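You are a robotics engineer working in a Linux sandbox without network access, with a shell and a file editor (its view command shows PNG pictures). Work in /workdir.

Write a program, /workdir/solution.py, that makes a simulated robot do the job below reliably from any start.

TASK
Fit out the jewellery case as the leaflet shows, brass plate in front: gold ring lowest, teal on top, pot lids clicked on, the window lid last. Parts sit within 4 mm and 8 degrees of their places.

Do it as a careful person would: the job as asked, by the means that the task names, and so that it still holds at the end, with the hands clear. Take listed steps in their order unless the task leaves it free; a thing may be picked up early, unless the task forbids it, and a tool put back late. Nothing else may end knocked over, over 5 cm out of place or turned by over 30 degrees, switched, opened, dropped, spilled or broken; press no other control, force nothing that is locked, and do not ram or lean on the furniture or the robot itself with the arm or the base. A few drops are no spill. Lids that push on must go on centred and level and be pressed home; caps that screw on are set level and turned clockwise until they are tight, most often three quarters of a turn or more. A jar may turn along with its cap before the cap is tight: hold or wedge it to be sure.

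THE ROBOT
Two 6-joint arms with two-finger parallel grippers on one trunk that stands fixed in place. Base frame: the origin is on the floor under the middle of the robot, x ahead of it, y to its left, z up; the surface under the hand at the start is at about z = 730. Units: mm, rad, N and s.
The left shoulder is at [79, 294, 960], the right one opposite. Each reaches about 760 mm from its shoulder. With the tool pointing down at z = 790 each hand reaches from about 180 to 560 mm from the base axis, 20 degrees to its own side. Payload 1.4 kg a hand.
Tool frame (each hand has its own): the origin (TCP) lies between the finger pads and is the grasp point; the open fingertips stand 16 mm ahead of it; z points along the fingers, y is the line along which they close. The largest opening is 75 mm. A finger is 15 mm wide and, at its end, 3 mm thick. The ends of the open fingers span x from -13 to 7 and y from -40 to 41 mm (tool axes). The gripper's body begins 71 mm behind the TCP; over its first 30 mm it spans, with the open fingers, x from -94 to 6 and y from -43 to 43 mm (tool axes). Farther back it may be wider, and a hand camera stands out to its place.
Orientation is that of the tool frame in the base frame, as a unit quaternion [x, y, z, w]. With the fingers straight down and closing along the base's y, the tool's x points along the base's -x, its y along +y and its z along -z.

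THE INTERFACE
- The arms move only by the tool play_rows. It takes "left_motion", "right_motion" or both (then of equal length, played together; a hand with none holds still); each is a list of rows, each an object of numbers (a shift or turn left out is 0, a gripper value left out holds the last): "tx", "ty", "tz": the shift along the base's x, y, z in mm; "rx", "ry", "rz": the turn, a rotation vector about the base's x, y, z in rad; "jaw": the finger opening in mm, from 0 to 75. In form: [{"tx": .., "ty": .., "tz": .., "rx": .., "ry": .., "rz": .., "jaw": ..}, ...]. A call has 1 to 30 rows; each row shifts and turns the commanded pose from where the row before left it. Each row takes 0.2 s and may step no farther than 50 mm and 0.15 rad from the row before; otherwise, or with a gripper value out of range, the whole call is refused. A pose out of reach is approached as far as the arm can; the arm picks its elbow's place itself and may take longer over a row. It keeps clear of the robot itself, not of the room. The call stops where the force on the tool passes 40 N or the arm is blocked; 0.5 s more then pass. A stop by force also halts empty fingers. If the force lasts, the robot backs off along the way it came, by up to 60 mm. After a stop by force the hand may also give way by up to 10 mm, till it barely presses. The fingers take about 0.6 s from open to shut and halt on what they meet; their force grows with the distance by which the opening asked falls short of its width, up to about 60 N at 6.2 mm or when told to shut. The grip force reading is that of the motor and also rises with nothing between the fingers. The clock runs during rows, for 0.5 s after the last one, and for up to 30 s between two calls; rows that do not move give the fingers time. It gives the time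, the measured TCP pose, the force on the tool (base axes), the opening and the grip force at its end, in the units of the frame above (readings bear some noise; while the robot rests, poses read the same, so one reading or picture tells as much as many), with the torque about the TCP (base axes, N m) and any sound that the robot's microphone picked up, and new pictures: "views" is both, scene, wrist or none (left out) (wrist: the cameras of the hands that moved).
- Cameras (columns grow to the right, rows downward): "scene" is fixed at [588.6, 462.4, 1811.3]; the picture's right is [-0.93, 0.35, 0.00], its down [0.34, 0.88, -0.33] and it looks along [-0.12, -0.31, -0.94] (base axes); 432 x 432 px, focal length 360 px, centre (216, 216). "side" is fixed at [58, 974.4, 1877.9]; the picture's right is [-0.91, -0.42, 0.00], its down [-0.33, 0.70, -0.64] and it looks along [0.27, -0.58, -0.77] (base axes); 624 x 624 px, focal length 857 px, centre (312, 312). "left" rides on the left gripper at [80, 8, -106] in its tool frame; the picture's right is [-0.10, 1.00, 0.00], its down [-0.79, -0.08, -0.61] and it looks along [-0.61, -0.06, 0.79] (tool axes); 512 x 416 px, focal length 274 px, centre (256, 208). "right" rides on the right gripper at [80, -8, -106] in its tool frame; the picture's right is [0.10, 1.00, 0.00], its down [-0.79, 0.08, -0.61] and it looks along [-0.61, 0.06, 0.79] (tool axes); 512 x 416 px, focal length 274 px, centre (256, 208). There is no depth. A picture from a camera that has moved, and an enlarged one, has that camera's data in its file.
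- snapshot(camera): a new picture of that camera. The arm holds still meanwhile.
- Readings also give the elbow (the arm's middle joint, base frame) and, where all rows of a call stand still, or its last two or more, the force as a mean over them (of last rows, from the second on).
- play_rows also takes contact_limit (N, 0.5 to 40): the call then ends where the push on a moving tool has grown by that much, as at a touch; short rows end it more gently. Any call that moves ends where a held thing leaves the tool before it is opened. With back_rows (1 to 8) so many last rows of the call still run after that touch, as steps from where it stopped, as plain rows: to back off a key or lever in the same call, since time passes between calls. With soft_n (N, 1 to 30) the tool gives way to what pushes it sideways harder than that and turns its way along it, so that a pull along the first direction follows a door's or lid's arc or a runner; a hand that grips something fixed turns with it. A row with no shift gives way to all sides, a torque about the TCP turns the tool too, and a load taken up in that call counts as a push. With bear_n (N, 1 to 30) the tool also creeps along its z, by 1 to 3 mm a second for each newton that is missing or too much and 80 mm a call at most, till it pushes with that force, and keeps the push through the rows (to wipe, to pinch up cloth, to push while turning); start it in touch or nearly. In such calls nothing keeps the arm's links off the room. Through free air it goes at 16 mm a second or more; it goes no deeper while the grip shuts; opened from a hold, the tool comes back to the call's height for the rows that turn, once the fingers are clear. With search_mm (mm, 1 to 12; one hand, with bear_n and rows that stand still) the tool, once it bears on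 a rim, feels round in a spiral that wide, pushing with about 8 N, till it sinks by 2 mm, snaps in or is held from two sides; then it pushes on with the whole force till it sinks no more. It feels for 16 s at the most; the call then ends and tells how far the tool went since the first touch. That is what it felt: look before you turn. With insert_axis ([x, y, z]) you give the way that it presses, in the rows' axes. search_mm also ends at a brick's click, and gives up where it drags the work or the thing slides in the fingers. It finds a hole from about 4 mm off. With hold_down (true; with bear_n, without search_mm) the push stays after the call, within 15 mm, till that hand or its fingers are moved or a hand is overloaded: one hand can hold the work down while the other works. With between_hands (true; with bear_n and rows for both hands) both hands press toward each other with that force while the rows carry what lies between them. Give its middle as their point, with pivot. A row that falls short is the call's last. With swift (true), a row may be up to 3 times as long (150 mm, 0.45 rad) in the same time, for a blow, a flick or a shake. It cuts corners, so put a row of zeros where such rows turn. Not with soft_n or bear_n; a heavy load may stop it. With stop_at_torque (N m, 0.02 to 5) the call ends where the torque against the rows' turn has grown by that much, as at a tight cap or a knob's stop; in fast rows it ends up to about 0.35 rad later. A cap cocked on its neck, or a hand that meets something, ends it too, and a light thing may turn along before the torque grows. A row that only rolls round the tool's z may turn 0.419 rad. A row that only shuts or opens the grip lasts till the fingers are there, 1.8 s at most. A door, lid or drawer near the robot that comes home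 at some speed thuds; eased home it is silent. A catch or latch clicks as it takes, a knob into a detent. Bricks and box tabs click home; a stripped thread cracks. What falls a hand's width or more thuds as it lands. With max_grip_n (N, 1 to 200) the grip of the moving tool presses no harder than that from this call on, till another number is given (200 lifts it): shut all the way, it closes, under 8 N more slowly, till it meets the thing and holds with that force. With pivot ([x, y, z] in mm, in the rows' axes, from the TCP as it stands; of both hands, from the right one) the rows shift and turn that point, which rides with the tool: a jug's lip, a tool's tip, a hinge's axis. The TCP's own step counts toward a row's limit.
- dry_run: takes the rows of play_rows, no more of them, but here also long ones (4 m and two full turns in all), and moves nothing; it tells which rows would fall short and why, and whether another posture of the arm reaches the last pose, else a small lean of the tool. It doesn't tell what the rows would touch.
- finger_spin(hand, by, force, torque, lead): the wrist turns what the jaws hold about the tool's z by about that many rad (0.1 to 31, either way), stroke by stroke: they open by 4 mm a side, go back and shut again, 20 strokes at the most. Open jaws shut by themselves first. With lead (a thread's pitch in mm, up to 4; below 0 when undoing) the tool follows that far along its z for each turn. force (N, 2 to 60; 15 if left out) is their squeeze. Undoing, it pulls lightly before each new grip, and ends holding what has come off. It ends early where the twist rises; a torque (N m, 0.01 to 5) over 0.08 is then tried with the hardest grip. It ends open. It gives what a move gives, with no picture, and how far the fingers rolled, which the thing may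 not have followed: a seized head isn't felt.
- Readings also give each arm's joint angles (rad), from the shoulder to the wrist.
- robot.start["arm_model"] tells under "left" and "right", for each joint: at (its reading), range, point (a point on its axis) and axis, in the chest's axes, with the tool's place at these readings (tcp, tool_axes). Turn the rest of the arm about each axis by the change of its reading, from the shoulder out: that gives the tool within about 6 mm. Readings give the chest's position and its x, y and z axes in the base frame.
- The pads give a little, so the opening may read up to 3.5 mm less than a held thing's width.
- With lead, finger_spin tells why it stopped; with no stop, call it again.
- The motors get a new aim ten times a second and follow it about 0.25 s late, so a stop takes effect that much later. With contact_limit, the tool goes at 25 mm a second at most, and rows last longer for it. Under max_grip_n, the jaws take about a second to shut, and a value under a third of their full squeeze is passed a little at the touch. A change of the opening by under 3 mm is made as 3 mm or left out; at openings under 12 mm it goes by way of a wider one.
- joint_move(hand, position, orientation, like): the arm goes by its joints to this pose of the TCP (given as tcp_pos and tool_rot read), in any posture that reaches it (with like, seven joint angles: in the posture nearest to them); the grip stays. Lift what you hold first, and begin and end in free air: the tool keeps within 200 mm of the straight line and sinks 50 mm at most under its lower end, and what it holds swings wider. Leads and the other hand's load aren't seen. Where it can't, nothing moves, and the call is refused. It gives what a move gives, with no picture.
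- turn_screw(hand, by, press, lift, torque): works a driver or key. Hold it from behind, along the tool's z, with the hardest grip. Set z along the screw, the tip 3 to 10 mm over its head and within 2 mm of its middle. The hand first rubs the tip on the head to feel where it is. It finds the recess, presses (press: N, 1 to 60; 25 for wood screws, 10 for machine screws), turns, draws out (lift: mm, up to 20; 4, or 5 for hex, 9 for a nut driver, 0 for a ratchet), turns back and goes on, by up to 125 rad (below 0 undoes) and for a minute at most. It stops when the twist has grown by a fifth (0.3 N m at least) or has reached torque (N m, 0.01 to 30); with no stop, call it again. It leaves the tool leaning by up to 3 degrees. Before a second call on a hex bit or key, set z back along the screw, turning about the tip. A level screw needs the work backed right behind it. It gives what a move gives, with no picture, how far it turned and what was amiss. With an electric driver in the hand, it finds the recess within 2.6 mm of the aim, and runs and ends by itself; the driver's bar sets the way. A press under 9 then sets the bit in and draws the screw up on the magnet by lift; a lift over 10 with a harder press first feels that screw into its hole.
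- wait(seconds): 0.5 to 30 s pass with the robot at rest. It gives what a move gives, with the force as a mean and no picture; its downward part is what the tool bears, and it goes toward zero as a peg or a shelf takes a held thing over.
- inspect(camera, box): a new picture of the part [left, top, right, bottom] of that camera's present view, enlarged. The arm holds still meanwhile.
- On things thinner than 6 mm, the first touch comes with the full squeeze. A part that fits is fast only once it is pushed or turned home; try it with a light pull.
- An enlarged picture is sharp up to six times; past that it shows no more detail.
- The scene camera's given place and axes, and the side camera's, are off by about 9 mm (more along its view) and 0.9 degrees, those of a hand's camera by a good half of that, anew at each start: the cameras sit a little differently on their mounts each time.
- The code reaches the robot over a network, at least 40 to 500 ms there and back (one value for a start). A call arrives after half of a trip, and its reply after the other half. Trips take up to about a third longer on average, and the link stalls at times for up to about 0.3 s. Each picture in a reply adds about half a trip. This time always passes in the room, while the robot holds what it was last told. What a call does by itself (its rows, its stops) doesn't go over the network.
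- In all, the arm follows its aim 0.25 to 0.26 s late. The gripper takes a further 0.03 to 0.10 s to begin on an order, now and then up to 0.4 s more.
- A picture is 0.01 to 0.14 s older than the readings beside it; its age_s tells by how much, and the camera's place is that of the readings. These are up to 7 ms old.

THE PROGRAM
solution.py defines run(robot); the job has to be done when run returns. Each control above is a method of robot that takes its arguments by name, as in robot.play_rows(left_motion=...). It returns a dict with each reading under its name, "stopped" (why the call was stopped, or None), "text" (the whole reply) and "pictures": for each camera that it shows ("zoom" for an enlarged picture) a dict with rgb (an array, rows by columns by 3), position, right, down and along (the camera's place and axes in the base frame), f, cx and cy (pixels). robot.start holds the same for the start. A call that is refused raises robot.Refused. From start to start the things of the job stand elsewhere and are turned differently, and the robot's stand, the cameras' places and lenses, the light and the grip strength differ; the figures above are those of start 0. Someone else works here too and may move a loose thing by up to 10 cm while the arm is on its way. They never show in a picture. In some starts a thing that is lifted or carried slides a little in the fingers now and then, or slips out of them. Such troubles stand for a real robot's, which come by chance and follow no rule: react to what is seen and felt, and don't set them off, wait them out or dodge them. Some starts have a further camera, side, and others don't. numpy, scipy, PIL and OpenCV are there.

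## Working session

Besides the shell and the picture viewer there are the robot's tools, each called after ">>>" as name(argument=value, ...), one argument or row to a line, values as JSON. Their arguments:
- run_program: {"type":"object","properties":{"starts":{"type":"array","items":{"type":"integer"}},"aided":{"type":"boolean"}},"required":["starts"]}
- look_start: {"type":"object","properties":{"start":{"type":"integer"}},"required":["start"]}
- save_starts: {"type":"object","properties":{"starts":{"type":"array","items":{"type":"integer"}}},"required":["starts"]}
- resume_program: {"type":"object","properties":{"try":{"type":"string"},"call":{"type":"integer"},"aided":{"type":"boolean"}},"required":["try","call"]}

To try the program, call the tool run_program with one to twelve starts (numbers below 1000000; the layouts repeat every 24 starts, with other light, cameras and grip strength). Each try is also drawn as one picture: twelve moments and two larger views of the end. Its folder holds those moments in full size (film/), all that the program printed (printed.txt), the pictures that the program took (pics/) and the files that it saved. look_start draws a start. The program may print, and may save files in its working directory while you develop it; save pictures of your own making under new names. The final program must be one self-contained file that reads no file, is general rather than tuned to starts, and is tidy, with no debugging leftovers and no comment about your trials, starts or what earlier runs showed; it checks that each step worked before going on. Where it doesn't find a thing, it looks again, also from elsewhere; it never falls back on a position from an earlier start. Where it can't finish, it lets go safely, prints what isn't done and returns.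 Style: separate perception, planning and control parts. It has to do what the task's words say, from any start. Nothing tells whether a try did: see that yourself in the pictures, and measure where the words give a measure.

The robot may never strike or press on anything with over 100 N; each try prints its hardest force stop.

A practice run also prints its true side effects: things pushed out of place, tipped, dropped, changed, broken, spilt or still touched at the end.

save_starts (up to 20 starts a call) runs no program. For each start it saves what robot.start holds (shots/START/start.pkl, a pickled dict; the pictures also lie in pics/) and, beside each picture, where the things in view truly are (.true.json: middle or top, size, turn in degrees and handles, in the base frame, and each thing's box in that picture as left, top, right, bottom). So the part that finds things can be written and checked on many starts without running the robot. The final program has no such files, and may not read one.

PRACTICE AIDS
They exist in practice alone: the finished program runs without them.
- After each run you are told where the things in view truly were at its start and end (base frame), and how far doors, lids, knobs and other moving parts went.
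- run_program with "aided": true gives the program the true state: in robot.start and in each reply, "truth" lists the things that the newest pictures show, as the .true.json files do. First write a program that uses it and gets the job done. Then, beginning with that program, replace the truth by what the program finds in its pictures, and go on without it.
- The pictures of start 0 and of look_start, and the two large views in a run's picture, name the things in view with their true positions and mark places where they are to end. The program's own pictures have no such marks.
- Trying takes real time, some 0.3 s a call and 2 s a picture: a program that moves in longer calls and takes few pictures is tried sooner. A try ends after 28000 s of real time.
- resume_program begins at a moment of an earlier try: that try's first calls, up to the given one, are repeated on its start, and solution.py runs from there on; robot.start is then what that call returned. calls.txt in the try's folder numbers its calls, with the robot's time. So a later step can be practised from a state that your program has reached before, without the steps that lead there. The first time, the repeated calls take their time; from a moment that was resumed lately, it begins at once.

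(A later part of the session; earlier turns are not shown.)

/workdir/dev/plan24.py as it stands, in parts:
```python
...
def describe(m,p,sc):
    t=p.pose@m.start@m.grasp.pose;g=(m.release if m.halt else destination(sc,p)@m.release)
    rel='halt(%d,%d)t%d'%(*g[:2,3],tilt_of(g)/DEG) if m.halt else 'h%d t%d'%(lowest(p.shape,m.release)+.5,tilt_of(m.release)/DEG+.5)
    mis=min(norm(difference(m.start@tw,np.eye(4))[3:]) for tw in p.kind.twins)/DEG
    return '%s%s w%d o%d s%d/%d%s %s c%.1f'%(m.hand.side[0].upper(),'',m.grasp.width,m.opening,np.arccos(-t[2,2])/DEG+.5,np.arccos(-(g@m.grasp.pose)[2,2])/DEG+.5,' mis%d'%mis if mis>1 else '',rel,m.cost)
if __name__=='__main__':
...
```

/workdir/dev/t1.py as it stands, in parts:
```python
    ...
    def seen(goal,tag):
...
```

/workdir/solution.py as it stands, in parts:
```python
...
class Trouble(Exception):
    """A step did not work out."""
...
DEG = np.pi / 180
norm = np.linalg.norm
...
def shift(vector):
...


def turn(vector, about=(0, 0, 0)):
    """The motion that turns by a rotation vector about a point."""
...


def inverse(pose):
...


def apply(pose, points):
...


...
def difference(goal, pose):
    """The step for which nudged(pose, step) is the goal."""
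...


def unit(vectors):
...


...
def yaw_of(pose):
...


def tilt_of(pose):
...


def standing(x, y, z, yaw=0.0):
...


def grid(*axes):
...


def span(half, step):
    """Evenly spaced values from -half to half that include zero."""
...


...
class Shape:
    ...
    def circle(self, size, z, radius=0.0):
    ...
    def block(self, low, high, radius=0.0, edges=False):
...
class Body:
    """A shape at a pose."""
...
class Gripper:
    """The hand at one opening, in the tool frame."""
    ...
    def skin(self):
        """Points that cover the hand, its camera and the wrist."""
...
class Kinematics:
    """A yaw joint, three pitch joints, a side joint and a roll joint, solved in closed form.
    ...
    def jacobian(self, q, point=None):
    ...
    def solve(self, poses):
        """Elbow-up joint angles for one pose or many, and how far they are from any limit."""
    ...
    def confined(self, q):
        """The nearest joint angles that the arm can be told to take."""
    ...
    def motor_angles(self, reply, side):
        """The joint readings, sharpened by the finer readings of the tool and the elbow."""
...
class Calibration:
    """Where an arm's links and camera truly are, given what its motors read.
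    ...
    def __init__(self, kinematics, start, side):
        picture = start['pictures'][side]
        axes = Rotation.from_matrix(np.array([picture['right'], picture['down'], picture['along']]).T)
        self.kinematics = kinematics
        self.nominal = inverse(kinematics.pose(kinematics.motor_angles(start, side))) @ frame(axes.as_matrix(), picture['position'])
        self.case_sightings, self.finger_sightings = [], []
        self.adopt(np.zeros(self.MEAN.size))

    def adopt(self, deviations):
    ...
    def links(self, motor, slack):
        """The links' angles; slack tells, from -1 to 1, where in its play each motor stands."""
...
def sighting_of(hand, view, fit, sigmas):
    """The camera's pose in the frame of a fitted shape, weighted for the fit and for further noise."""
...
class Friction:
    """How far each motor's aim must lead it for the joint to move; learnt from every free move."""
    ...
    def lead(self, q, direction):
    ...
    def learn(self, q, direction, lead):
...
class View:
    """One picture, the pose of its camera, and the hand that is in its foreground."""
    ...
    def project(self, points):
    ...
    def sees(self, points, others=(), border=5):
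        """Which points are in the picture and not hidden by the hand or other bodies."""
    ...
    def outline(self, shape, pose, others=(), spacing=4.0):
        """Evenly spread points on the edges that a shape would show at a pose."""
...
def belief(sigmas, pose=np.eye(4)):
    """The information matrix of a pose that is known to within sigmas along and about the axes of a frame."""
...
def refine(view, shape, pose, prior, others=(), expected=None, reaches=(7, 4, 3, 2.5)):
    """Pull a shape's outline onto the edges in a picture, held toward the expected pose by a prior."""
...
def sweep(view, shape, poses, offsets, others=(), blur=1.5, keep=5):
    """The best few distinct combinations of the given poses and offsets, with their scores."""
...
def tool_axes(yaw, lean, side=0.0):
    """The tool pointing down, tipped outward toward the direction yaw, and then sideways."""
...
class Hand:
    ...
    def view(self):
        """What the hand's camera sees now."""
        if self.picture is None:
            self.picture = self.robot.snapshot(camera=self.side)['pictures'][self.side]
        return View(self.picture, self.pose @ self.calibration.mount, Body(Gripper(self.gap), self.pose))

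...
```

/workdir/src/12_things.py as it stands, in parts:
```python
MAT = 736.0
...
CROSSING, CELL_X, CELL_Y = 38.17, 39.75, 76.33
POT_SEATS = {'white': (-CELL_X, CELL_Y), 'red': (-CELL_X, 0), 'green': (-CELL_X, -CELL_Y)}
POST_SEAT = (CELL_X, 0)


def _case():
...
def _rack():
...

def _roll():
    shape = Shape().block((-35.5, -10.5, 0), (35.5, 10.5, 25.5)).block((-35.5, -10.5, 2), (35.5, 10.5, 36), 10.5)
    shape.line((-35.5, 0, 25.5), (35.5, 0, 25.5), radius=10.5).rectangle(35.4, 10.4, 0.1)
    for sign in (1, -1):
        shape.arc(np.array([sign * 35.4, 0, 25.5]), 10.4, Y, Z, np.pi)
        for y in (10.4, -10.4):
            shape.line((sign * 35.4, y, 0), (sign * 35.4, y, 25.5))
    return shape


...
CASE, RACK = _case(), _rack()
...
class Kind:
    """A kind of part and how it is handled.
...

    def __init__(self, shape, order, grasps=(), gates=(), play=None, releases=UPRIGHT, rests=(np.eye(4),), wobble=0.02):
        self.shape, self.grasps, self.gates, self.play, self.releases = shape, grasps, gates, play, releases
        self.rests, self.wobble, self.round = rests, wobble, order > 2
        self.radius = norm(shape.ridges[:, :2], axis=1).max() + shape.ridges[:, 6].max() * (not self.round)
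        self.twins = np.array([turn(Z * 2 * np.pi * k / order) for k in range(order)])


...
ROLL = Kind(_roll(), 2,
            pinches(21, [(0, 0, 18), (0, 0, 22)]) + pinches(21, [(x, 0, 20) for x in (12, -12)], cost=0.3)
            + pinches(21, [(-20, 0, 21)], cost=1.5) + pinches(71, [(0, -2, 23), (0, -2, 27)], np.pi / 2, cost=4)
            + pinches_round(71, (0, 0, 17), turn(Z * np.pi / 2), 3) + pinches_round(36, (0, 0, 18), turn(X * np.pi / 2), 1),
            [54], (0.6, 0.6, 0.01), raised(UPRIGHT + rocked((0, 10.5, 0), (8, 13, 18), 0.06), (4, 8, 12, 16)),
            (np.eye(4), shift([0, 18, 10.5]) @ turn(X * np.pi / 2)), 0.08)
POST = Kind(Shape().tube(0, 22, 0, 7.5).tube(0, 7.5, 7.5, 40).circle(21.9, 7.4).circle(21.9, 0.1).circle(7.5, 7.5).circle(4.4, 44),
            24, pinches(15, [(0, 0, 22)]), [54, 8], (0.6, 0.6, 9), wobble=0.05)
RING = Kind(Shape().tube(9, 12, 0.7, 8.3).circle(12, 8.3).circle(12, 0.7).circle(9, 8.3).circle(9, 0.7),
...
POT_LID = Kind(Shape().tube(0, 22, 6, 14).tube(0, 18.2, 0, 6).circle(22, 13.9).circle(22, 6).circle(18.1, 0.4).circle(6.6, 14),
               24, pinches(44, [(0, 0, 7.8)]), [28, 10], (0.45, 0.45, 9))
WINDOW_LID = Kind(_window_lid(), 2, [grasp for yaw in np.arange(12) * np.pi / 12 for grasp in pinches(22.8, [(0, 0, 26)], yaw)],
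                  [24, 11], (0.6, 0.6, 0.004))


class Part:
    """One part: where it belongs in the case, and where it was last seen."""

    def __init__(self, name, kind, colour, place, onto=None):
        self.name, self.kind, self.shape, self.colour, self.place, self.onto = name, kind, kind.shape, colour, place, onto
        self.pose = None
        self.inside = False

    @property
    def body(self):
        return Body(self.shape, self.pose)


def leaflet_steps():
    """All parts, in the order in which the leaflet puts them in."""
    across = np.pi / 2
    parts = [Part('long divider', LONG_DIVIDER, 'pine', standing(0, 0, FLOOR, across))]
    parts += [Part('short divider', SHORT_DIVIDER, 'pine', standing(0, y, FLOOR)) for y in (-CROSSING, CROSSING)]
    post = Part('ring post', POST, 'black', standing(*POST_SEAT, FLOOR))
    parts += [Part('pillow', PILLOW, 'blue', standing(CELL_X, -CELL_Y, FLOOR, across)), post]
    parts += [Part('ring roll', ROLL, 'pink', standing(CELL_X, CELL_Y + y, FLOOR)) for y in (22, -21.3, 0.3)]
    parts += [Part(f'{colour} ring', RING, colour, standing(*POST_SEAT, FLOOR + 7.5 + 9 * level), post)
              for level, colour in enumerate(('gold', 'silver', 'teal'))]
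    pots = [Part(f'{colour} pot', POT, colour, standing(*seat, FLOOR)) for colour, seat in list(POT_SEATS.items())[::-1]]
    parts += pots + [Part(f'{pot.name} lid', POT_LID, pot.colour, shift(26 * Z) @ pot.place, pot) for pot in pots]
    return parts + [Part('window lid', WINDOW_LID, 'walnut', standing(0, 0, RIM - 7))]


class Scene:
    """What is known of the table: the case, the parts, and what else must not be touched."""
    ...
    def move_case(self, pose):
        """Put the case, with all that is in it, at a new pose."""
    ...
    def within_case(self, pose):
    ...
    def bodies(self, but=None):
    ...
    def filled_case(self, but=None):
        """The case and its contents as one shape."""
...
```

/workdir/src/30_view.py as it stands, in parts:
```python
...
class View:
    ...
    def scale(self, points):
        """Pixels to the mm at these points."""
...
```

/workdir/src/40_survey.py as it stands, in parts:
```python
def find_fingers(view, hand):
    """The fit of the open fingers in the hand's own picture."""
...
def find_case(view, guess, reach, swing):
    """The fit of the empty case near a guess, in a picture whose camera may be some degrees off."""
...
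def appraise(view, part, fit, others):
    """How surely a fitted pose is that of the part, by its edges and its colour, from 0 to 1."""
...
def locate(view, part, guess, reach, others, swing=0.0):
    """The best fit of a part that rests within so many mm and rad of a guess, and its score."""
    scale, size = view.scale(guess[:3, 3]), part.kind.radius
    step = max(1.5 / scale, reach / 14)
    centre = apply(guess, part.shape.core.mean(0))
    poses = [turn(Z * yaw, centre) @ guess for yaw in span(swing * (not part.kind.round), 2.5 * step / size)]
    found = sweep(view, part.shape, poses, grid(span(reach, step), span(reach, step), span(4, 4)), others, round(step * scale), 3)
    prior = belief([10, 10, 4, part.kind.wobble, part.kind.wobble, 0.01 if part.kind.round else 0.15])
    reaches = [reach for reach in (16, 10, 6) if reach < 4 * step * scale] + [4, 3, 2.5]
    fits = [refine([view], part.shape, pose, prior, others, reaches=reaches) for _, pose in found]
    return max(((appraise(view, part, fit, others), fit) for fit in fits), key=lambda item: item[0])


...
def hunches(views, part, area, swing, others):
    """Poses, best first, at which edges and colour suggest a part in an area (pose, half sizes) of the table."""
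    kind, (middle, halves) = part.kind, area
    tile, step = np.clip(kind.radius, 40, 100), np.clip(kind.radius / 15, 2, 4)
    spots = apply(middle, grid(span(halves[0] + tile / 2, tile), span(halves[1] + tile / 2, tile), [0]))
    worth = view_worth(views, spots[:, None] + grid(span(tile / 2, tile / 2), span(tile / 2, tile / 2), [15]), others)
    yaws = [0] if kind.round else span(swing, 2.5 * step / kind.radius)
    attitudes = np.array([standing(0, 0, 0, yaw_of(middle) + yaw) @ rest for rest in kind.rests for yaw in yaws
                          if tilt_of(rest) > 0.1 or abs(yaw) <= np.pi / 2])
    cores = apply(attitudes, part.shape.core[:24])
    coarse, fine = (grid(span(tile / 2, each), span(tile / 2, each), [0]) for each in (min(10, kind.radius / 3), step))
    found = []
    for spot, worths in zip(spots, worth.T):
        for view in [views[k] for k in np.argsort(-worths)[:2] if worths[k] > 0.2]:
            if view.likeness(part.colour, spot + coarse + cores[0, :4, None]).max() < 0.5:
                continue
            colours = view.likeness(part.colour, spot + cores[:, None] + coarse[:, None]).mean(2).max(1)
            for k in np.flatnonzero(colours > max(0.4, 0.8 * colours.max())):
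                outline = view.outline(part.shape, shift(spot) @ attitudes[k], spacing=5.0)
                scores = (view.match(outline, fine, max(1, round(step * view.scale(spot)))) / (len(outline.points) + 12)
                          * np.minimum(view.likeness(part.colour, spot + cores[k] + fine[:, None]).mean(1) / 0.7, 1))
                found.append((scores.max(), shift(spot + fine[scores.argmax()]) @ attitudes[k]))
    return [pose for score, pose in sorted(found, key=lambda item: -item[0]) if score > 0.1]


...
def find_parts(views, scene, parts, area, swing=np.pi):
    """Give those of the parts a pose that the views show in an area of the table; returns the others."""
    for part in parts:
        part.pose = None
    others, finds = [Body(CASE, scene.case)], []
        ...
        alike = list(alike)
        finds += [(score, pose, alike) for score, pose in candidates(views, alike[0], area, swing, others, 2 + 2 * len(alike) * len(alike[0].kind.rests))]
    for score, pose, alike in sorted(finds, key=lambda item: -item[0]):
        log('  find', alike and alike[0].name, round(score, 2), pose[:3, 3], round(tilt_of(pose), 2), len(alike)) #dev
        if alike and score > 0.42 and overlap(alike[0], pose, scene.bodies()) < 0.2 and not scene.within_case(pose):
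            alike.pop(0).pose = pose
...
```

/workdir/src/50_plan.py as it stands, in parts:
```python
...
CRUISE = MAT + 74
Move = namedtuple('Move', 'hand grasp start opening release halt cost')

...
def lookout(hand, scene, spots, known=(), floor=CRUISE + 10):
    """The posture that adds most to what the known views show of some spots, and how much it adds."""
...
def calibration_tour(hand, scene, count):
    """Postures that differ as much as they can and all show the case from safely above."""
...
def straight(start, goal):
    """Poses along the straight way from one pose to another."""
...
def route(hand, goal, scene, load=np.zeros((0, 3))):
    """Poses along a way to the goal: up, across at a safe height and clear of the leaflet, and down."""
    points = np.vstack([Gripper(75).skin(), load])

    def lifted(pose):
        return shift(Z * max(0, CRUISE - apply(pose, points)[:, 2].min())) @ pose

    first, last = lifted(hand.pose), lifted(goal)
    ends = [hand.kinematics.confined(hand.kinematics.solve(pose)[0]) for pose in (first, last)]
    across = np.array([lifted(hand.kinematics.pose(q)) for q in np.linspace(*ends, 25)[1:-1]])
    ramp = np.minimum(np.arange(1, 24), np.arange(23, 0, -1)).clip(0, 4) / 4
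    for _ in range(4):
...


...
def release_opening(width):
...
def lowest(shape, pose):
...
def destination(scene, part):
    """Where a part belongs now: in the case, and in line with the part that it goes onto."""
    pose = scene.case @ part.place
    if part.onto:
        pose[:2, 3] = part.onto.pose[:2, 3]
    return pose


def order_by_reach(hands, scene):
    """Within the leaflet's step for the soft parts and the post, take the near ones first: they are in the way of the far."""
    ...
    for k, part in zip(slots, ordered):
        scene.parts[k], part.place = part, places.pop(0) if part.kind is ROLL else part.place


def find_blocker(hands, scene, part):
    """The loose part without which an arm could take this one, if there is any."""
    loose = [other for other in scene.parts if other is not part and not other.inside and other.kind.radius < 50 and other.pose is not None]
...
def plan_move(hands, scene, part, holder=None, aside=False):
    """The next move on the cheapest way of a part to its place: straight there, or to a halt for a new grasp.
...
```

```bash
cd /workdir && cat > src/60_hand.py <<'EOF'


# ============================================================================ control

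STILL = np.zeros(6)


class Hand:
    """One arm with its gripper and camera. It is steered joint by joint, ahead of each joint's friction."""

    ROW_KEYS = ('tx', 'ty', 'tz', 'rx', 'ry', 'rz')
    STIFFNESS = np.array([80, 80, 80, 10, 10, 10]) * 1e3

    def __init__(self, robot, side):
        self.robot, self.side = robot, side
        self.kinematics = Kinematics(robot.start, side)
        self.calibration = Calibration(self.kinematics, robot.start, side)
        self.friction = Friction(self.kinematics)
        self.motor = self.aim = self.kinematics.motor_angles(robot.start, side)
        self.slack, self.grasp, self.sounds = STILL, None, ''
        self.reply, self.picture = robot.start, robot.start['pictures'][side]

    @property
    def q(self):
        return self.calibration.links(self.motor, self.slack)

    @property
    def pose(self):
        return self.kinematics.pose(self.q)

    @property
    def gap(self):
        return self.reply[f'{self.side}_finger_gap']

    def view(self):
        """What the hand's camera sees now."""
        if self.picture is None:
            self.picture = self.robot.snapshot(camera=self.side)['pictures'][self.side]
        return View(self.picture, self.pose @ self.calibration.mount, Body(Gripper(self.gap), self.pose))

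    def closeup(self, point, width=135):
        """An enlarged view of about so many mm round a point."""
        plain = View(self.robot.start['pictures'][self.side], self.pose @ self.calibration.mount, Body(Gripper(self.gap), self.pose))
        half = plain.size / 2 * min(width * plain.scale(point) / plain.size[0], 1)
        middle = plain.project(point).clip(half, plain.size - half)
        box = np.r_[middle - half, middle + half].round().astype(int).tolist()
        return View(self.robot.inspect(camera=self.side, box=box)['pictures']['zoom'], plain.camera, plain.hand)

    def aim_for(self, q, direction):
        """The motor aims that bring the links to q, moving in the given directions (0: stay)."""
        motor = q - self.calibration.bias(q - self.calibration.offset) + self.calibration.play * direction
        return motor + self.friction.lead(q, direction)

    def take_in(self, reply, direction=STILL):
        motor = self.kinematics.motor_angles(reply, self.side)
        drifted = np.clip(self.slack + (motor - self.motor) / np.maximum(self.calibration.play, 5e-4), -1, 1)
        self.reply, self.motor, self.slack = reply, motor, np.where(direction, direction, drifted)
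        self.picture = (reply.get('pictures') or {}).get(self.side)

    def restart(self):
        """Give the robot the present posture as its aim, so that both count rows from the same pose again."""
        self.aim = self.kinematics.confined(self.aim_for(self.q, STILL))
        pose = self.kinematics.pose(self.aim)
        log('   restart', self.side, pose[:3, 3]) #dev
        try:
            self.take_in(self.robot.joint_move(hand=self.side, position=pose[:3, 3].tolist(), like=list(self.reply[f'{self.side}_joint angles']),
                                               orientation=Rotation.from_matrix(pose[:3, :3]).as_quat().tolist()))
        except self.robot.Refused as refusal:
            raise Trouble(f'the {self.side} arm cannot go on: {refusal}') from refusal

    def play(self, aims, direction=STILL, jaw=None, look=False, **options):
        """Send one row for each set of motor aims, and take in the readings."""
        rows, pose = [], self.kinematics.pose(self.aim)
        for aim in aims:
            self.aim = self.kinematics.confined(aim)
            goal = self.kinematics.pose(self.aim)
            step, pose = difference(goal, pose), goal
            parts = int(max(norm(step[:3]) / 49, norm(step[3:]) / 0.148)) + 1
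            rows += [dict(zip(self.ROW_KEYS, (step / parts).tolist())) for _ in range(parts)]
        if jaw is not None:
            rows[0]['jaw'] = float(np.clip(jaw, 0, 75))
        for first in range(0, len(rows), 30):
            shown = {'views': 'wrist'} if look and first + 30 >= len(rows) else {}
            reply = self.robot.play_rows(**{f'{self.side}_motion': rows[first:first + 30]}, **shown, **options)
            if reply['stopped']:
                self.take_in(reply)
                self.restart()
                raise Trouble(f'the {self.side} arm was {reply["stopped"]}')
        self.take_in(reply, direction)

    def follow(self, path, speed=32.0, free=True, **options):
        """Move along a list of joint angles at about so many mm a row, easing in at the end."""
        path = np.array([self.q, *path])
        poses = [self.kinematics.pose(q) for q in path]
        steps = np.array([difference(b, a) for a, b in itertools.pairwise(poses)])
        lengths = np.r_[0, np.cumsum(np.max([norm(steps[:, :3], axis=1), 280 * norm(steps[:, 3:], axis=1),
                                             200 * np.abs(np.diff(path, axis=0)).max(1)], axis=0) + 1e-6)]
        left, stride = [0.0], min(speed, 3.0)
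        while left[-1] + 1.3 * stride < lengths[-1]:
            left.append(left[-1] + stride)
            stride = min(speed, stride * 1.9, (lengths[-1] - left[-1]) / 2 + 3)
        rows = np.array([np.interp(lengths[-1] - np.array(left[::-1]), lengths, column) for column in path.T]).T
        aims = [self.aim_for(path[0], 0.8 * np.sign(rows[0] - path[0]) * (np.abs(rows[0] - path[0]) > 0.002))]
        direction, mark, run = STILL, path[0], STILL
        for q in rows:
            moved = np.abs(q - mark) > 0.002
            heading = np.where(moved, np.sign(q - mark), direction)
            run = np.where(heading == direction, run, 0) + np.abs(q - mark) * moved
            direction, mark = heading, np.where(moved, q, mark)
            aims.append(self.aim_for(q, direction))
        self.play(aims + aims[-1:], direction * (run > 0.006), **options)
        if free and np.abs(self.q - path[-1]).max() < 0.025:
            self.friction.learn(self.q, direction * (run > 0.015), self.aim - self.motor)

    def go(self, poses, **options):
        """Move the tool through a list of poses."""
        q, room = self.kinematics.solve(np.array(poses))
        if room[-1] < -0.06:
            raise Trouble(f'the {self.side} arm cannot reach so far')
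        self.follow([self.kinematics.confined(each) for each in q], **options)

    def travel(self, poses, **options):
        """Move through free air, and make sure of arriving."""
        self.go(poses, **options)
        if np.abs(self.q - self.kinematics.solve(poses[-1])[0]).max() > 0.035:
            log('   off goal', (self.q - self.kinematics.solve(poses[-1])[0]) * 1e3) #dev
            self.restart()
            self.go(straight(self.pose, poses[-1]), **options)

    def set_jaw(self, opening, **options):
        self.play([self.aim], jaw=opening, **options)

    def relax(self):
        """Stop pressing on whatever the tool touches."""
        self.play([self.aim_for(self.q, STILL)] * 2)

    def trim(self, goal, point, tolerance, tries=5):
        """Bring a point that rides with the tool to where it is at the goal, with as few joints as will do.

        The tolerance is for the shift of that point and for the turn, in base axes. The light wrist
        joints make finer steps than the arm, so they are preferred.
        """
        local, last, tolerance = apply(inverse(self.pose), point), STILL, np.array(tolerance)
        for attempt in range(tries + 1):
            q, pose = self.q, self.pose
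            error = np.r_[apply(goal, local) - apply(pose, local), difference(goal, pose)[3:]] / tolerance
            if np.abs(error).max() < 1 or attempt == tries:
                log('   trim', attempt, error * tolerance * [1, 1, 1, 1e3, 1e3, 1e3]) #dev
                return
            rows = self.kinematics.jacobian(q, apply(pose, local)) / tolerance[:, None]
            for joints in ([3, 4, 5], [1, 3, 4, 5], [0, 1, 3, 4, 5], [1, 2, 3, 4, 5], [0, 1, 2, 3, 4, 5]):
                step, chosen = np.zeros(6), rows[:, joints]
                step[joints] = np.linalg.solve(chosen.T @ chosen + np.eye(len(joints)) / 0.06 ** 2, chosen.T @ error)
                if np.abs(error - rows @ step).max() < 0.75:
                    break
            step[np.abs(rows * step).max(0) < 0.3] = 0
            step /= max(1, np.abs(step).max() / 0.06)
            direction = np.sign(step)
            fresh = self.aim_for(q + step, direction * np.where(np.abs(step) < 0.008, 0.9, 1.0))
            aim = np.where((direction == last) & (direction != 0), self.aim + step, fresh)
            # The robot ignores very small steps, so the shoulder is rocked within its friction on the way.
            rock = np.eye(6)[1] * -0.012 * (direction[1] or 1)
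            self.play([aim + rock, aim, aim])
            last = direction

    def sink(self, way, stride=9.0):
        """Lower the tool along a way, a little at a time until something holds it up; gives what is left of the way."""
        start, count = self.pose, int(norm(way) / stride) + 1
        for k in range(1, count + 1):
            stage = shift(way * k / count) @ start
            self.go(straight(self.pose, stage), speed=5, free=False)
            lag = difference(stage, self.pose)
            log('   sink', k, count, lag * [1, 1, 1, 1e3, 1e3, 1e3], self.force) #dev
            if lag[:3] @ unit(way) > 2.5:
                break
        return (start[:3, 3] + way - self.pose[:3, 3]) @ unit(way)

    @property
    def force(self): #dev
        return np.array(self.reply.get(f'{self.side}_mean force', self.reply[f'{self.side}_force'])) #dev

    def pushing(self, point, force):
        """By how much the aims have to change for a point on the tool to push with a further force."""
        return self.kinematics.jacobian(self.q, point)[:3].T @ force / self.STIFFNESS

    def press(self, point, force):
        """Push with a point on the tool, with a further force that grows slowly."""
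        self.play([self.aim + share * self.pushing(point, force) for share in (0.25, 0.5, 0.75, 1, 1, 1)])
EOF
python - <<'EOF'
p='/workdir/src/60_hand.py';s=open(p).read()
s=s.replace("    @property\n    def force(self): #dev","    @property #dev\n    def force(self): #dev")
open(p,'w').write(s)

p='/workdir/src/40_survey.py';s=open(p).read()
s=s.replace("""                          if tilt_of(rest) > 0.1 or abs(yaw) <= np.pi / 2])""","""                          if tilt_of(rest) > 0.1 or abs(yaw) <= np.pi / len(kind.twins)])""")
s=s.replace("    yaws = [0] if kind.round else span(swing, 2.5 * step / kind.radius)\n","    yaws = span(swing, min(2.5 * step / kind.radius, 0.6))\n")
s=s.replace("""    for score, pose, alike in sorted(finds, key=lambda item: -item[0]):
        log('  find', alike and alike[0].name, round(score, 2), pose[:3, 3], round(tilt_of(pose), 2), len(alike)) #dev
""","""    for score, pose, alike in sorted(finds, key=lambda item: -item[0]):
        if alike: log('  find', alike[0].name, round(score * 100), pose[:3, 3], round(tilt_of(pose) / DEG)) #dev
""")
s=s.replace('''    poses = [turn(Z * yaw, centre) @ guess for yaw in span(swing * (not part.kind.round), 2.5 * step / size)]
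''','''    poses = [turn(Z * yaw, centre) @ guess for yaw in span(swing * (not part.kind.round or tilt_of(guess) > 0.15), 2.5 * step / size)]
''')
s=s.replace("0.01 if part.kind.round else 0.15])","0.15])")
s+='''

def fit_case(views, scene, others=(), but=None):
    """The fit of the case with its contents, near where it was last seen."""
    shape = scene.filled_case(but)
    poses = [scene.case @ turn(Z * yaw) for yaw in span(0.03, 0.03)]
    found = sweep(views[0], shape, poses, grid(span(12, 1.5), span(12, 1.5), span(6, 3)), others, 2, 2)
    prior = belief([8, 8, 6, 0.015, 0.015, 0.03])
    starts = [pose for score, pose in found if score > 0.85 * found[0][0]]
    best = max((refine(views[:1], shape, pose, prior, others, reaches=(6, 4, 2.5)) for pose in starts), key=lambda fit: fit.support)
    return refine(views, shape, best.pose, prior, others, reaches=(3.5, 2.5))


def fit_load(views, part, tool, guess, others, slide):
    """The fit of a held part that may have slid by some mm between the pads, and its score."""
    turns = span(slide / 35, 2.5 / part.kind.radius)
    poses = [turn(tool[:3, 1] * angle, tool[:3, 3]) @ guess for angle in turns]
    found = sweep(views[0], part.shape, poses, grid(span(slide, 1), [0], span(slide, 2)) @ tool[:3, :3].T, others, 1.5, 3)
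    prior = belief([2.5, 0.5, 2.5, 0.02, 0.06, 0.02], tool)
    starts = [guess] + [pose for score, pose in found if score > 0.85 * found[0][0]]
    fits = [refine(views, part.shape, pose, prior, others, reaches=(6, 4, 3, 2.5)) for pose in starts]
    scores = [appraise(views[-1], part, fit, others) for fit in fits]
    best = int(np.argmax(scores + 0.03 * np.eye(len(fits))[0]))
    return scores[best], fits[best]
'''
open(p,'w').write(s)

p='/workdir/src/12_things.py';s=open(p).read()
s=s.replace('''def _roll():''','''def _loaded_rack():
    shape = _rack()
    for x, half in zip(RACK_SLOTS, (111.5, 76.5, 76.5)):
        shape.block((x - 2.5, -half, 5), (x + 2.5, half, 39), edges=True)
    return shape


def _roll():''')
s=s.replace("POST_SEAT = (CELL_X, 0)\n","POST_SEAT = (CELL_X, 0)\nRACK_SLOTS = (40, 0, -40)\n")
s=s.replace("[54, 8], (0.6, 0.6, 9), wobble=0.05)","[54, 8], (0.6, 0.6, 9), rests=(np.eye(4), turn(X * 0.26)), wobble=0.08)")
s=s.replace('''[24, 11], (0.6, 0.6, 0.004))
''','''[24, 11], (0.6, 0.6, 0.004))
LOADED_RACK = Kind(_loaded_rack(), 1)
''')
s=s.replace("place, onto=None):","place, onto=()):")
s=s.replace("9 * level), post)","9 * level), [post])").replace("pot.place, pot) for","pot.place, [pot]) for")
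open(p,'w').write(s)

p='/workdir/src/50_plan.py';s=open(p).read()
s=s.replace("""    \"\"\"Where a part belongs now: in the case, and in line with the part that it goes onto.\"\"\"
    pose = scene.case @ part.place
    if part.onto:
        pose[:2, 3] = part.onto.pose[:2, 3]
    return pose
""","""    \"\"\"Where a part belongs now: in the case, and in line with the parts that it goes onto or between.\"\"\"
    place = part.place.copy()
    if part.onto:
        place[:2, 3] = np.mean([apply(inverse(scene.case) @ other.pose, 28 * Z)[:2] for other in part.onto], axis=0)
    return scene.case @ place


def nearest_twin(kind, pose, near):
    \"\"\"Of the poses that look the same as this one, that which is turned least from another.\"\"\"
    if kind.round:
        return pose @ turn(Z * yaw_of(inverse(pose) @ near))
    return min(pose @ kind.twins, key=lambda twin: norm(difference(twin, near)[3:]))


def hover_over(tool, load=np.zeros((0, 3))):
    \"\"\"The tool pose raised until the hand and its load are clear of everything on the table.\"\"\"
    return shift(Z * max(0, CRUISE - apply(tool, np.vstack([Gripper(75).skin(), load]))[:, 2].min())) @ tool
""")
s=s.replace("""    points = np.vstack([Gripper(75).skin(), load])

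    def lifted(pose):
        return shift(Z * max(0, CRUISE - apply(pose, points)[:, 2].min())) @ pose

    first, last = lifted(hand.pose), lifted(goal)
""","""    points = np.vstack([Gripper(75).skin(), load])
    first, last = hover_over(hand.pose, load), hover_over(goal, load)
""").replace("[lifted(hand.kinematics.pose(q)) for","[hover_over(hand.kinematics.pose(q), load) for")
s=s.replace("""else part.place

""","""else part.place
    rolls = [part for part in ordered if part.kind is ROLL]
    rolls[-1].onto = rolls[:-1]

""",1)
s=s.replace("'hand grasp start opening release halt cost')","'hand grasp start opening release halt cost')")
open(p,'w').write(s)
EOF
cat > src/70_job.py <<'EOF'


# ============================================================================ the job

SURE = 0.42


class Job:
    """Looks, picks, places and checks, one part after the other."""

    def __init__(self, robot):
        self.hands = [Hand(robot, side) for side in ('left', 'right')]
        self.scene = Scene(standing(400, 130, MAT))
        self.busy = set(self.hands)

    # ------------------------------------------------------------------ moving about

    def travel(self, hand, goal, part=None, **options):
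        """Take a hand, and the part that it holds, to a tool pose; the other hand gets out of the way first."""
        for other in self.busy - {hand}:
            self.park(other)
        self.busy.add(hand)
        load = apply(inverse(hand.grasp.pose), part.shape.hull) if part else np.zeros((0, 3))
        hand.travel(route(hand, goal, self.scene, load), **options)

    def park(self, hand):
        side = np.sign(hand.kinematics.base[1])
        hand.travel(route(hand, shift([250, side * 560, 1000]) @ tool_axes(side * 0.9, 0.1), self.scene))
        self.busy.discard(hand)

    def look_from(self, hand, q, jaw=75):
        self.travel(hand, hand.kinematics.pose(q), jaw=jaw, look=True)
        return hand.view()

    def nearest_hand(self, point):
        return min(self.hands, key=lambda hand: norm(point - hand.kinematics.base))

    # ------------------------------------------------------------------ finding things

    def sight_case(self, hand, reach, swing):
        """Add what the hand's camera sees of the empty case and of the fingers to the calibration."""
        view = hand.view()
        fingers, case = find_fingers(view, hand), find_case(view, self.scene.case, reach, swing)
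        log('  sight', hand.side, round(fingers.support * 100), round(case.support * 100), case.count, difference(case.pose, self.scene.case)[:3]) #dev
        if fingers.support > 0.5:
            hand.calibration.finger_sightings.append(sighting_of(hand, view, fingers, [0.3] * 3 + [0.002] * 3))
        if case.support < 0.5 or case.count < 150:
            return False
        hand.calibration.case_sightings.append(sighting_of(hand, view, case, [0.4] * 3 + [0.0015] * 3))
        self.scene.case = calibrate([each.calibration for each in self.hands], case.pose if reach > 100 else self.scene.case)
        self.scene.table = self.scene.case.copy()
        return True

    def calibrate(self, hand, spots, reach):
        """Find the case by looking at some spots, then learn the arm's errors from views of it."""
        known = []
        for spot in spots:
            q, _ = lookout(hand, self.scene, spot + grid(span(reach / 2, reach / 2), span(reach, reach), [30]), known, MAT + 170)
            if q is not None:
                known.append(self.look_from(hand, q))
                if self.sight_case(hand, reach + 30, 0.2):
                    break
        else:
            raise Trouble('the case was not found')
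        for count, q in enumerate(calibration_tour(hand, self.scene, 6)):
            self.look_from(hand, q, jaw=(55, 35, 75)[count % 3])
            self.sight_case(hand, 30 if count < 2 else 15, 0.1 * (count < 2))
        if len(hand.calibration.case_sightings) < 4:
            raise Trouble(f'the {hand.side} camera did not see the case often enough')

    def scan(self, hand, spots, views, enough, most):
        """Take further views of some spots for as long as they add enough."""
        for _ in range(most):
            q, gain = lookout(hand, self.scene, spots, views)
            log('  scan', hand.side, round(gain * 100)) #dev
            if gain < enough:
                break
            views.append(self.look_from(hand, q, jaw=0))

    def scan_table(self, hand, views, enough):
        spots = apply(self.table_area[0], grid(*(span(half, 45) for half in self.table_area[1]), [15]))
        mine = [self.nearest_hand(spot) is hand and not self.scene.within_case(shift(spot)) for spot in spots]
        self.scan(hand, spots[mine], views, enough, 5)

    @property
    def table_area(self):
        return self.scene.table @ shift([-40, -30, 0]), (230, 450)

    def survey(self):
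        """Calibrate both arms and find every part."""
        scene, views = self.scene, []
        for hand in self.hands:
            if hand is self.hands[0]:
                self.calibrate(hand, [np.array([500, y, MAT]) for y in (130, 130, 280, 0, -150)], 150)
            else:
                self.calibrate(hand, [scene.case[:3, 3]] * 3, 40)
            self.scan_table(hand, views, 0.05)
        rack = Part('rack with the dividers', LOADED_RACK, 'pine', None)
        large, small = [rack, scene.parts[-1]], scene.parts[3:-1]
        for swing in (0.1, 0.5, np.pi):
            large = find_parts(views, scene, large, self.table_area, swing)
            if rack.pose is not None and scene.rack is None:
                scene.rack = Body(RACK, rack.pose)
                for part, x in zip(scene.parts, RACK_SLOTS):
                    part.pose = rack.pose @ standing(x, 0, 5, np.pi / 2)
            small = find_parts(views, scene, small, self.table_area)
            if not large + small:
                keep('survey', views, scene.bodies()) #dev
                return order_by_reach(self.hands, scene)
            for hand in self.hands[::-1]:
                self.scan_table(hand, views, 0.008)
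        raise Trouble('not found: ' + ', '.join(part.name for part in large + small))

    def search(self, hand, part):
        """Find a part that is not where it was: first round there, then all over the table."""
        scene, last = self.scene, part.pose
        area, views = (standing(*last[:2, 3], MAT, np.arctan2(last[1, 0], last[0, 0])), (120, 120)), [hand.view()]
        spots = apply(area[0], grid(span(120, 40), span(120, 40), [15]))
        for _ in range(3):
            self.scan(hand, spots, views, 0.01, 1)
            if not find_parts(views, scene, [part], area):
                return
        for each in self.hands:
            self.scan_table(each, views, 0.03)
            if not find_parts(views, scene, [part], self.table_area):
                return
        part.pose = last
        raise Trouble(f'the {part.name} was not found again')

    def spot(self, view, part, reach, swing=0.2):
        """Look for a loose part near where it was last seen; tells whether it is there."""
        score, fit = locate(view, part, part.pose, reach, self.scene.bodies(but=part), swing)
        log('  spot', part.name, round(score * 100), fit.count, difference(fit.pose, part.pose) * [1, 1, 1, 57, 57, 57]) #dev
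        if score > SURE:
            part.pose = nearest_twin(part.kind, fit.pose, part.pose)
        return score > SURE

    def spot_neighbours(self, view, part, offset):
        """Bring the things near a part up to date, which were thought to be off by about the same offset."""
        for other in self.scene.parts:
            if other is not part and not other.inside and other.kind.radius < 50 and norm(other.pose[:2, 3] - part.pose[:2, 3]) < 200:
                if view.sees(apply(shift(offset) @ other.pose, other.shape.core)).mean() > 0.8:
                    self.spot(view, other, 8 + norm(offset))

    def watch_case(self, views, others=(), but=None):
        fit = fit_case(views, self.scene, others, but)
        log('  case', round(fit.support * 100), fit.count, difference(fit.pose, self.scene.case) * [1, 1, 1, 1e3, 1e3, 1e3]) #dev
        if fit.support < 0.35 or fit.count < 40:
            keep('lost case', views, [Body(CASE, fit.pose)]) #dev
            raise Trouble('the case is not where it was')
        self.scene.move_case(fit.pose)

    def watch_load(self, hand, views, part, slide):
        """Bring the grip up to date; tells how far the part has slid in it."""
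        guess = hand.pose @ inverse(hand.grasp.pose)
        score, fit = fit_load(views, part, hand.pose, guess, [Body(CASE, self.scene.case)], slide)
        step = difference(inverse(hand.pose) @ fit.pose, inverse(hand.grasp.pose))
        log('  load', round(score * 100), fit.count, step * [1, 1, 1, 1e3, 1e3, 1e3], 'gap', hand.gap) #dev
        part.pose = fit.pose if score > 0.3 else guess
        hand.grasp = hand.grasp._replace(pose=inverse(part.pose) @ hand.pose)
        return max(norm(step[:3]), 40 * norm(step[3:]))

    def watch(self, hand, part, slide=3):
        """Look at the held part and at the place where it is going."""
        views = [hand.view(), hand.closeup(apply(hand.pose, [12, 0, 22]))]
        slid = self.watch_load(hand, views, part, slide)
        self.watch_case(views, [part.body], but=part)
        for other in part.onto:
            fit = refine(views[1:], other.shape, other.pose, belief([0.7, 0.7, 0.4, 0.01, 0.01, 0.02]), self.scene.bodies(but=other), reaches=(6, 4, 3))
            log('  onto', round(fit.support * 100), fit.count, difference(fit.pose, other.pose) * [1, 1, 1, 1e3, 1e3, 1e3]) #dev
            other.pose = fit.pose
        keep('watch ' + part.name, views, self.scene.bodies()) #dev
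        return slid

    # ------------------------------------------------------------------ taking and placing

    def approach(self, part, aside):
        """Bring the best hand over a part and make sure where that is; gives the move to be made."""
        for _ in range(6):
            move = plan_move(self.hands, self.scene, part, aside=aside)
            if not move:
                return None
            log(' plan', part.name, describe(move, part, self.scene)) #dev
            hand, before = move.hand, part.pose
            self.travel(hand, hover_over(part.pose @ move.start @ move.grasp.pose), jaw=75, look=True)
            if part.inside:
                self.examine(hand, part)
            elif self.spot(hand.view(), part, 22):
                self.spot_neighbours(hand.view(), part, part.pose[:3, 3] - before[:3, 3])
                keep('hover ' + part.name, [hand.view()], self.scene.bodies()) #dev
            else:
                keep('gone ' + part.name, [hand.view()], self.scene.bodies()) #dev
                self.search(hand, part)
                continue
            step = difference(part.pose, before)
            if norm(step[:3]) < 5 and norm(step[3:]) < 0.07:
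                return move
        raise Trouble(f'the {part.name} does not stay in one place')

    def pick(self, part, move):
        """Come down on a part, grip it and lift it."""
        hand, width = move.hand, move.grasp.width
        tool = part.pose @ move.start @ move.grasp.pose
        rise = apply(part.pose, part.shape.hull)[:, 2].max() + 4 - apply(tool, Gripper.TIP * Z)[2]
        hand.go(straight(hand.pose, shift(Z * rise) @ tool), speed=14, jaw=move.opening)
        if not part.inside:
            view = hand.closeup(apply(tool, 10 * Z))
            found = self.spot(view, part, 4, 0.05)
            keep('pick ' + part.name, [view], [part.body]) #dev
            if not found:
                raise Trouble(f'the {part.name} is not under the hand')
        tool = part.pose @ move.start @ move.grasp.pose
        leeway = np.clip((move.opening - width) / 8, 0.6, 1.3)
        hand.trim(shift(Z * rise) @ tool, hand.pose[:3, 3], [leeway, leeway, 2, 0.02, 0.02, 0.02])
        if hand.sink(Z * (tool[2, 3] - hand.pose[2, 3]), 14) > 3.5:
            raise Trouble(f'the fingers did not get down beside the {part.name}')
        hand.trim(tool, hand.pose[:3, 3], [2, 2, 1, 0.04, 0.04, 0.04], tries=2)
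        hand.set_jaw(0, max_grip_n=part.kind.squeeze)
        log('  gap', hand.gap, 'of', width, hand.reply[hand.side + '_gripper_force']) #dev
        if not width - 4.8 < hand.gap < width + 2.5:
            raise Trouble(f'the fingers did not close on the {part.name}')
        hand.grasp, part.inside = move.grasp, False
        hand.relax()
        hand.go(straight(hand.pose, hover_over(tool, apply(inverse(move.grasp.pose), part.shape.hull))), speed=12, free=False)

    def let_go(self, hand):
        """Open just enough and draw the hand up."""
        hand.relax()
        hand.set_jaw(release_opening(hand.grasp.width if hand.grasp else hand.gap))
        hand.grasp = None
        hand.go(straight(hand.pose, hover_over(shift(Z * 10) @ hand.pose)), speed=12, free=False)

    def carry(self, part, move, aside):
        """Bring a held part over the end of its move; if it has slid on the way, the move is planned anew."""
        hand = move.hand
        for _ in range(4):
            release = move.release if move.halt else destination(self.scene, part) @ move.release
            load = apply(inverse(hand.grasp.pose), part.shape.hull)
            self.travel(hand, hover_over(release @ hand.grasp.pose, load), part, look=True)
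            if hand.gap < hand.grasp.width - 4.8:
                raise Trouble(f'the {part.name} has left the fingers')
            slid = self.watch_load(hand, [hand.view()], part, 8) if move.halt else self.watch(hand, part, 8)
            if slid < 4:
                break
            move = plan_move(self.hands, self.scene, part, hand, aside) or move
            log(' replan', part.name, describe(move, part, self.scene)) #dev
        return move

    def put_down(self, part, move):
        """Set a held part down at a halt."""
        hand = move.hand
        tool = move.release @ hand.grasp.pose
        hand.go(straight(hand.pose, shift(Z * 12) @ tool), speed=14)
        hand.sink(-Z * 24, 5)
        pose = hand.pose @ inverse(hand.grasp.pose)
        self.let_go(hand)
        part.pose = pose if tilt_of(pose) > 0.7 else standing(*pose[:2, 3], lowest(part.shape, pose), yaw_of(pose))

    def line_up(self, hand, part, release, height, bias=np.zeros(3)):
        """Bring the held part to a height over its release pose; the bias is a shift along, across and about z."""
        goal = destination(self.scene, part)
        pose = nearest_twin(part.kind, shift(goal[:3, 2] * height) @ goal @ standing(*bias[:2], 0, bias[2]) @ release, part.pose)
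        tool = pose @ hand.grasp.pose
        step = difference(pose, part.pose)
        log('  line up', height, step * [1, 1, 1, 1e3, 1e3, 1e3]) #dev
        if norm(step[:3]) > 4:
            hand.go(straight(hand.pose, tool), speed=8, free=False)
        along, across, about = part.kind.play
        tilt = np.clip(0.7 / part.kind.radius, 0.006, 0.02)
        hand.trim(tool, apply(hand.pose, inverse(hand.grasp.pose)[:3, 3]), [along, across, 1.2, tilt, tilt, min(about, 0.1)])
        part.pose = hand.pose @ inverse(hand.grasp.pose)

    def height_over(self, part, release):
        goal = destination(self.scene, part) @ release
        return (part.pose[:3, 3] - goal[:3, 3]) @ self.scene.case[:3, 2]

    def insert(self, part, move):
        """Lower a held part to its place, lining it up afresh above everything that it could catch on."""
        hand, kind = move.hand, part.kind
        gates = [gate - lowest(part.shape, move.release) for gate in kind.gates]
        self.line_up(hand, part, move.release, gates[0] + 1)
        for gate, below in itertools.pairwise([*gates, 0]):
            for bias in PECKS:
                self.watch(hand, part)
                self.line_up(hand, part, move.release, gate - 1.5, bias * np.array(kind.play) * [1.5, 1.5, 1.5 * (not kind.round)])
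                left = hand.sink(-self.scene.case[:3, 2] * (self.height_over(part, move.release) - below + 1.5 * (not below)))
                part.pose = hand.pose @ inverse(hand.grasp.pose)
                if left < 4:
                    break
                self.watch(hand, part)
                self.line_up(hand, part, move.release, gate)
            else:
                raise Trouble(f'the {part.name} does not go in')
        if kind is POT_LID:
            hand.press(part.pose[:3, 3], -Z * 20)
            log('  pressed', hand.pose[2, 3] - (part.pose @ hand.grasp.pose)[2, 3], hand.force) #dev
        pose = hand.pose @ inverse(hand.grasp.pose)
        self.let_go(hand)
        part.pose, part.inside = nearest_twin(kind, destination(self.scene, part), pose), True

    def examine(self, hand, part):
        """Look where a part has come to rest in the case; gives the step from there to its place."""
        hand.set_jaw(75, look=True)
        views = [hand.view(), hand.closeup(apply(part.pose, 15 * Z))]
        self.watch_case(views, [part.body], but=part)
        score, fit = locate(views[1], part, part.pose, 6, self.scene.bodies(but=part), 0.1)
        part.pose = fit.pose
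        goal = nearest_twin(part.kind, self.scene.case @ part.place, part.pose)
        log(' examine', part.name, round(score * 100), fit.count, difference(part.pose, goal) * [1, 1, 1, 57, 57, 57]) #dev
        keep('examine ' + part.name, views, self.scene.bodies()) #dev

    def move_part(self, part, aside=False):
        """Make one move with a part: to its place or to a halt."""
        move = self.approach(part, aside)
        if not move:
            blocker = None if aside else find_blocker(self.hands, self.scene, part)
            if not blocker:
                raise Trouble(f'no arm can take the {part.name}')
            return self.move_part(blocker, aside=True)
        self.pick(part, move)
        move = self.carry(part, move, aside)
        if move.halt:
            return self.put_down(part, move)
        self.insert(part, move)
        self.examine(move.hand, part)

    def fit_in(self, part):
        for _ in range(8):
            if part.inside:
                return
            self.move_part(part)

    def do(self):
        if self.scene.rack is None: #dev
            self.survey()
        for part in self.scene.parts:
            checkpoint(self, part) #dev
            self.fit_in(part)
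        for hand in list(self.busy):
            self.park(hand)


PECKS = np.array([[0, 0, 0], [0, 0, 0], [1, 0, 0], [-1, 0, 0], [0, 1, 0], [0, -1, 0], [0, 0, 1], [0, 0, -1]])
EOF
python - <<'EOF'
p='/workdir/src/12_things.py';s=open(p).read()
s=s.replace("rests=(np.eye(4),), wobble=0.02):","rests=(np.eye(4),), wobble=0.02, squeeze=30):").replace("self.rests, self.wobble, self.round = rests, wobble, order > 2","self.rests, self.wobble, self.squeeze, self.round = rests, wobble, squeeze, order > 2")
open(p,'w').write(s)
EOF
cat > dev/harness.py <<'EOF'

import time,pickle,base64,traceback,zlib,os
np.set_printoptions(precision=1,suppress=True,linewidth=220,floatmode='fixed',sign=' ')
_out=open('out.txt','w');_t0=time.time();_kept=[];_R=None;os.makedirs('k',exist_ok=True)
def log(*a): print('%d|'%(_R.calls if _R else 0),*a,file=_out,flush=True)
class Proxy:
    def __init__(s,robot,start,calls): s.r=robot;s.start=start;s.Refused=robot.Refused;s.calls=calls;s.time=0;s.truth={}
    def __getattr__(s,n):
        def f(**k):
            s.calls+=1
            r=getattr(s.r,n)(**k);s.time=r.get('time',s.time)
            for p in (r.get('pictures') or {}).values(): p['call']=s.calls
            extra=[l for l in r['text'].split('\n') if not l.startswith(('left','right','time','chest','pictures')) and l.strip() and not l.startswith(('played all','picture'))]
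            if n not in('inspect','snapshot') and (r.get('stopped') or any(w in r['text'] for w in('sound','click','thud','short'))): log('   TEXT',r.get('stopped'),[e[:200] for e in extra],[k for k in r if 'sound' in k])
            if r.get('truth'): s.truth=r['truth']
            return r
        return f
_vi=View.__init__
def _vinit(s,picture,camera,hand): _vi(s,picture,camera,hand);s.call=picture.get('call',0)
View.__init__=_vinit
def keep(tag,views,bodies):
    ims=[]
    for v in views:
        im=np.ascontiguousarray(v.rgb[:,:,::-1])
        for b in bodies:
            if not v.sees(apply(b.pose,b.shape.ridges[::7,:3])).any(): continue
            for p in v.outline(b.shape,b.pose,[o for o in bodies if o is not b],spacing=6).pixels: cv2.circle(im,tuple(int(round(c*16)) for c in p),10,(0,255,255),-1,cv2.LINE_AA,4)
        cv2.putText(im,'%d %s'%(v.call,tag),(3,410),0,.5,(255,255,255),1);ims.append(im)
    while len(ims)>2 and len(ims)%3: ims.append(ims[0]*0)
    cv2.imwrite('k/%04d.jpg'%_R.calls,np.vstack([np.hstack(ims[i:i+3]) for i in range(0,len(ims),3)]),[1,88])
    _kept.append((tag,_R.calls,[(v.call,v.camera,v.focal,v.centre,v.hand.pose,v.hand.shape.gap) for v in views],scene_state(_J.scene),[h.grasp and tuple(h.grasp) for h in _J.hands]))
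def describe(m,p,sc):
    t=p.pose@m.start@m.grasp.pose;g=(m.release if m.halt else destination(sc,p)@m.release)
    rel='halt(%d,%d)t%d'%(*g[:2,3],tilt_of(g)/DEG) if m.halt else 'h%d t%d'%(lowest(p.shape,m.release)+.5,tilt_of(m.release)/DEG+.5)
    mis=min(norm(difference(m.start@tw,np.eye(4))[3:]) for tw in p.kind.twins)/DEG
    return '%s w%d o%d s%d/%d%s %s c%.1f'%(m.hand.side[0].upper(),m.grasp.width,m.opening,np.arccos(-t[2,2])/DEG+.5,np.arccos(-(g@m.grasp.pose)[2,2])/DEG+.5,' mis%d'%mis if mis>1 else '',rel,m.cost)
def scene_state(sc): return dict(case=sc.case,table=sc.table,rack=sc.rack and sc.rack.pose,parts=[(p.name,p.place,p.pose,p.inside,[sc.parts.index(o) for o in p.onto]) for p in sc.parts])
def scene_from(st):
    sc=Scene(st['case']);sc.table=st['table'];sc.rack=None if st['rack'] is None else Body(RACK,st['rack']);pool=sc.parts;sc.parts=[]
    for name,place,pose,inside,onto in st['parts']:
        p=next(q for q in pool if q.name==name);pool.remove(p);p.pose=pose;p.inside=inside
        if p.kind is ROLL: p.place=place
        sc.parts.append(p)
    for p,t in zip(sc.parts,st['parts']): p.onto=[sc.parts[k] for k in t[4]]
    return sc
def light(r): return {k:v for k,v in r.items() if k not in('pictures','truth')}
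class Stop(Exception): pass
def checkpoint(job,part):
    if part.inside: return
    k=job.scene.parts.index(part)
    start=light(_R.start);start['pictures']={s:{a:b for a,b in _R.start['pictures'][s].items() if a!='rgb'} for s in('left','right')}
    st=dict(start=start,calls=_R.calls,scene=scene_state(job.scene),busy=[h in job.busy for h in job.hands],
            hands=[dict(motor=h.motor,aim=h.aim,slack=h.slack,reply=light(h.reply),dev=h.calibration.deviations,terms=h.friction.terms,spread=h.friction.spread) for h in job.hands])
    pickle.dump(st,open('ck%d.pkl'%k,'wb'));pickle.dump(_kept,open('kept.pkl','wb'))
    log('=== %d %s  sim %d real %d cpu %d'%(k,part.name,_R.time,time.time()-_t0,time.process_time()))
    if k>=STOP: raise Stop
def run(robot):
    global _R,_J
    st=pickle.loads(zlib.decompress(base64.b64decode(STATE))) if STATE else None
    if st:
        for p in st['start']['pictures'].values(): p['rgb']=np.zeros((416,512,3),np.uint8)
    _R=Proxy(robot,st['start'] if st else robot.start,st['calls'] if st else 0);_J=job=Job(_R)
    if st:
        job.scene=scene_from(st['scene']);job.busy={h for h,b in zip(job.hands,st['busy']) if b}
        for h,d in zip(job.hands,st['hands']):
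            h.motor,h.aim,h.slack,h.reply,h.picture=d['motor'],d['aim'],d['slack'],d['reply'],None;h.calibration.adopt(d['dev']);h.friction.terms,h.friction.spread=d['terms'],d['spread']
    try: experiment(job) if 'experiment' in globals() else job.finish() if hasattr(job,'finish') else job.do()
    except Stop: pass
    except Exception: log(traceback.format_exc());print(traceback.format_exc()[-300:])
    log('END sim %d real %d cpu %d'%(_R.time,time.time()-_t0,time.process_time()));pickle.dump(_kept,open('kept.pkl','wb'))
EOF
cat > dev/mk.py <<'EOF'
"""mk.py [stop=K] [from=RUN:K] [extra.py]  -> solution.py with the dev harness"""
import sys,glob,base64,zlib,pickle,py_compile
s=''.join(open(f).read() for f in sorted(glob.glob('/workdir/src/*.py')));stop=99;state='';extra=''
for a in sys.argv[1:]:
    if a.startswith('stop='): stop=int(a[5:])
    elif a.startswith('from='):
        run,k=a[5:].split(':');run=glob.glob(f'/workdir/runs/{run}*')[0];raw=open(f'{run}/ck{k}.pkl','rb').read();state=base64.b64encode(zlib.compress(raw)).decode();print('resume',run,'call',pickle.loads(raw)['calls'])
    else: extra+=open(a).read()
open('/workdir/solution.py','w').write(s+open('/workdir/dev/harness.py').read()+f'\nSTOP={stop}\nSTATE={state!r}\n'+extra)
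py_compile.compile('/workdir/solution.py',doraise=True)
EOF
python dev/mk.py stop=1
```

```text
(no output)
```

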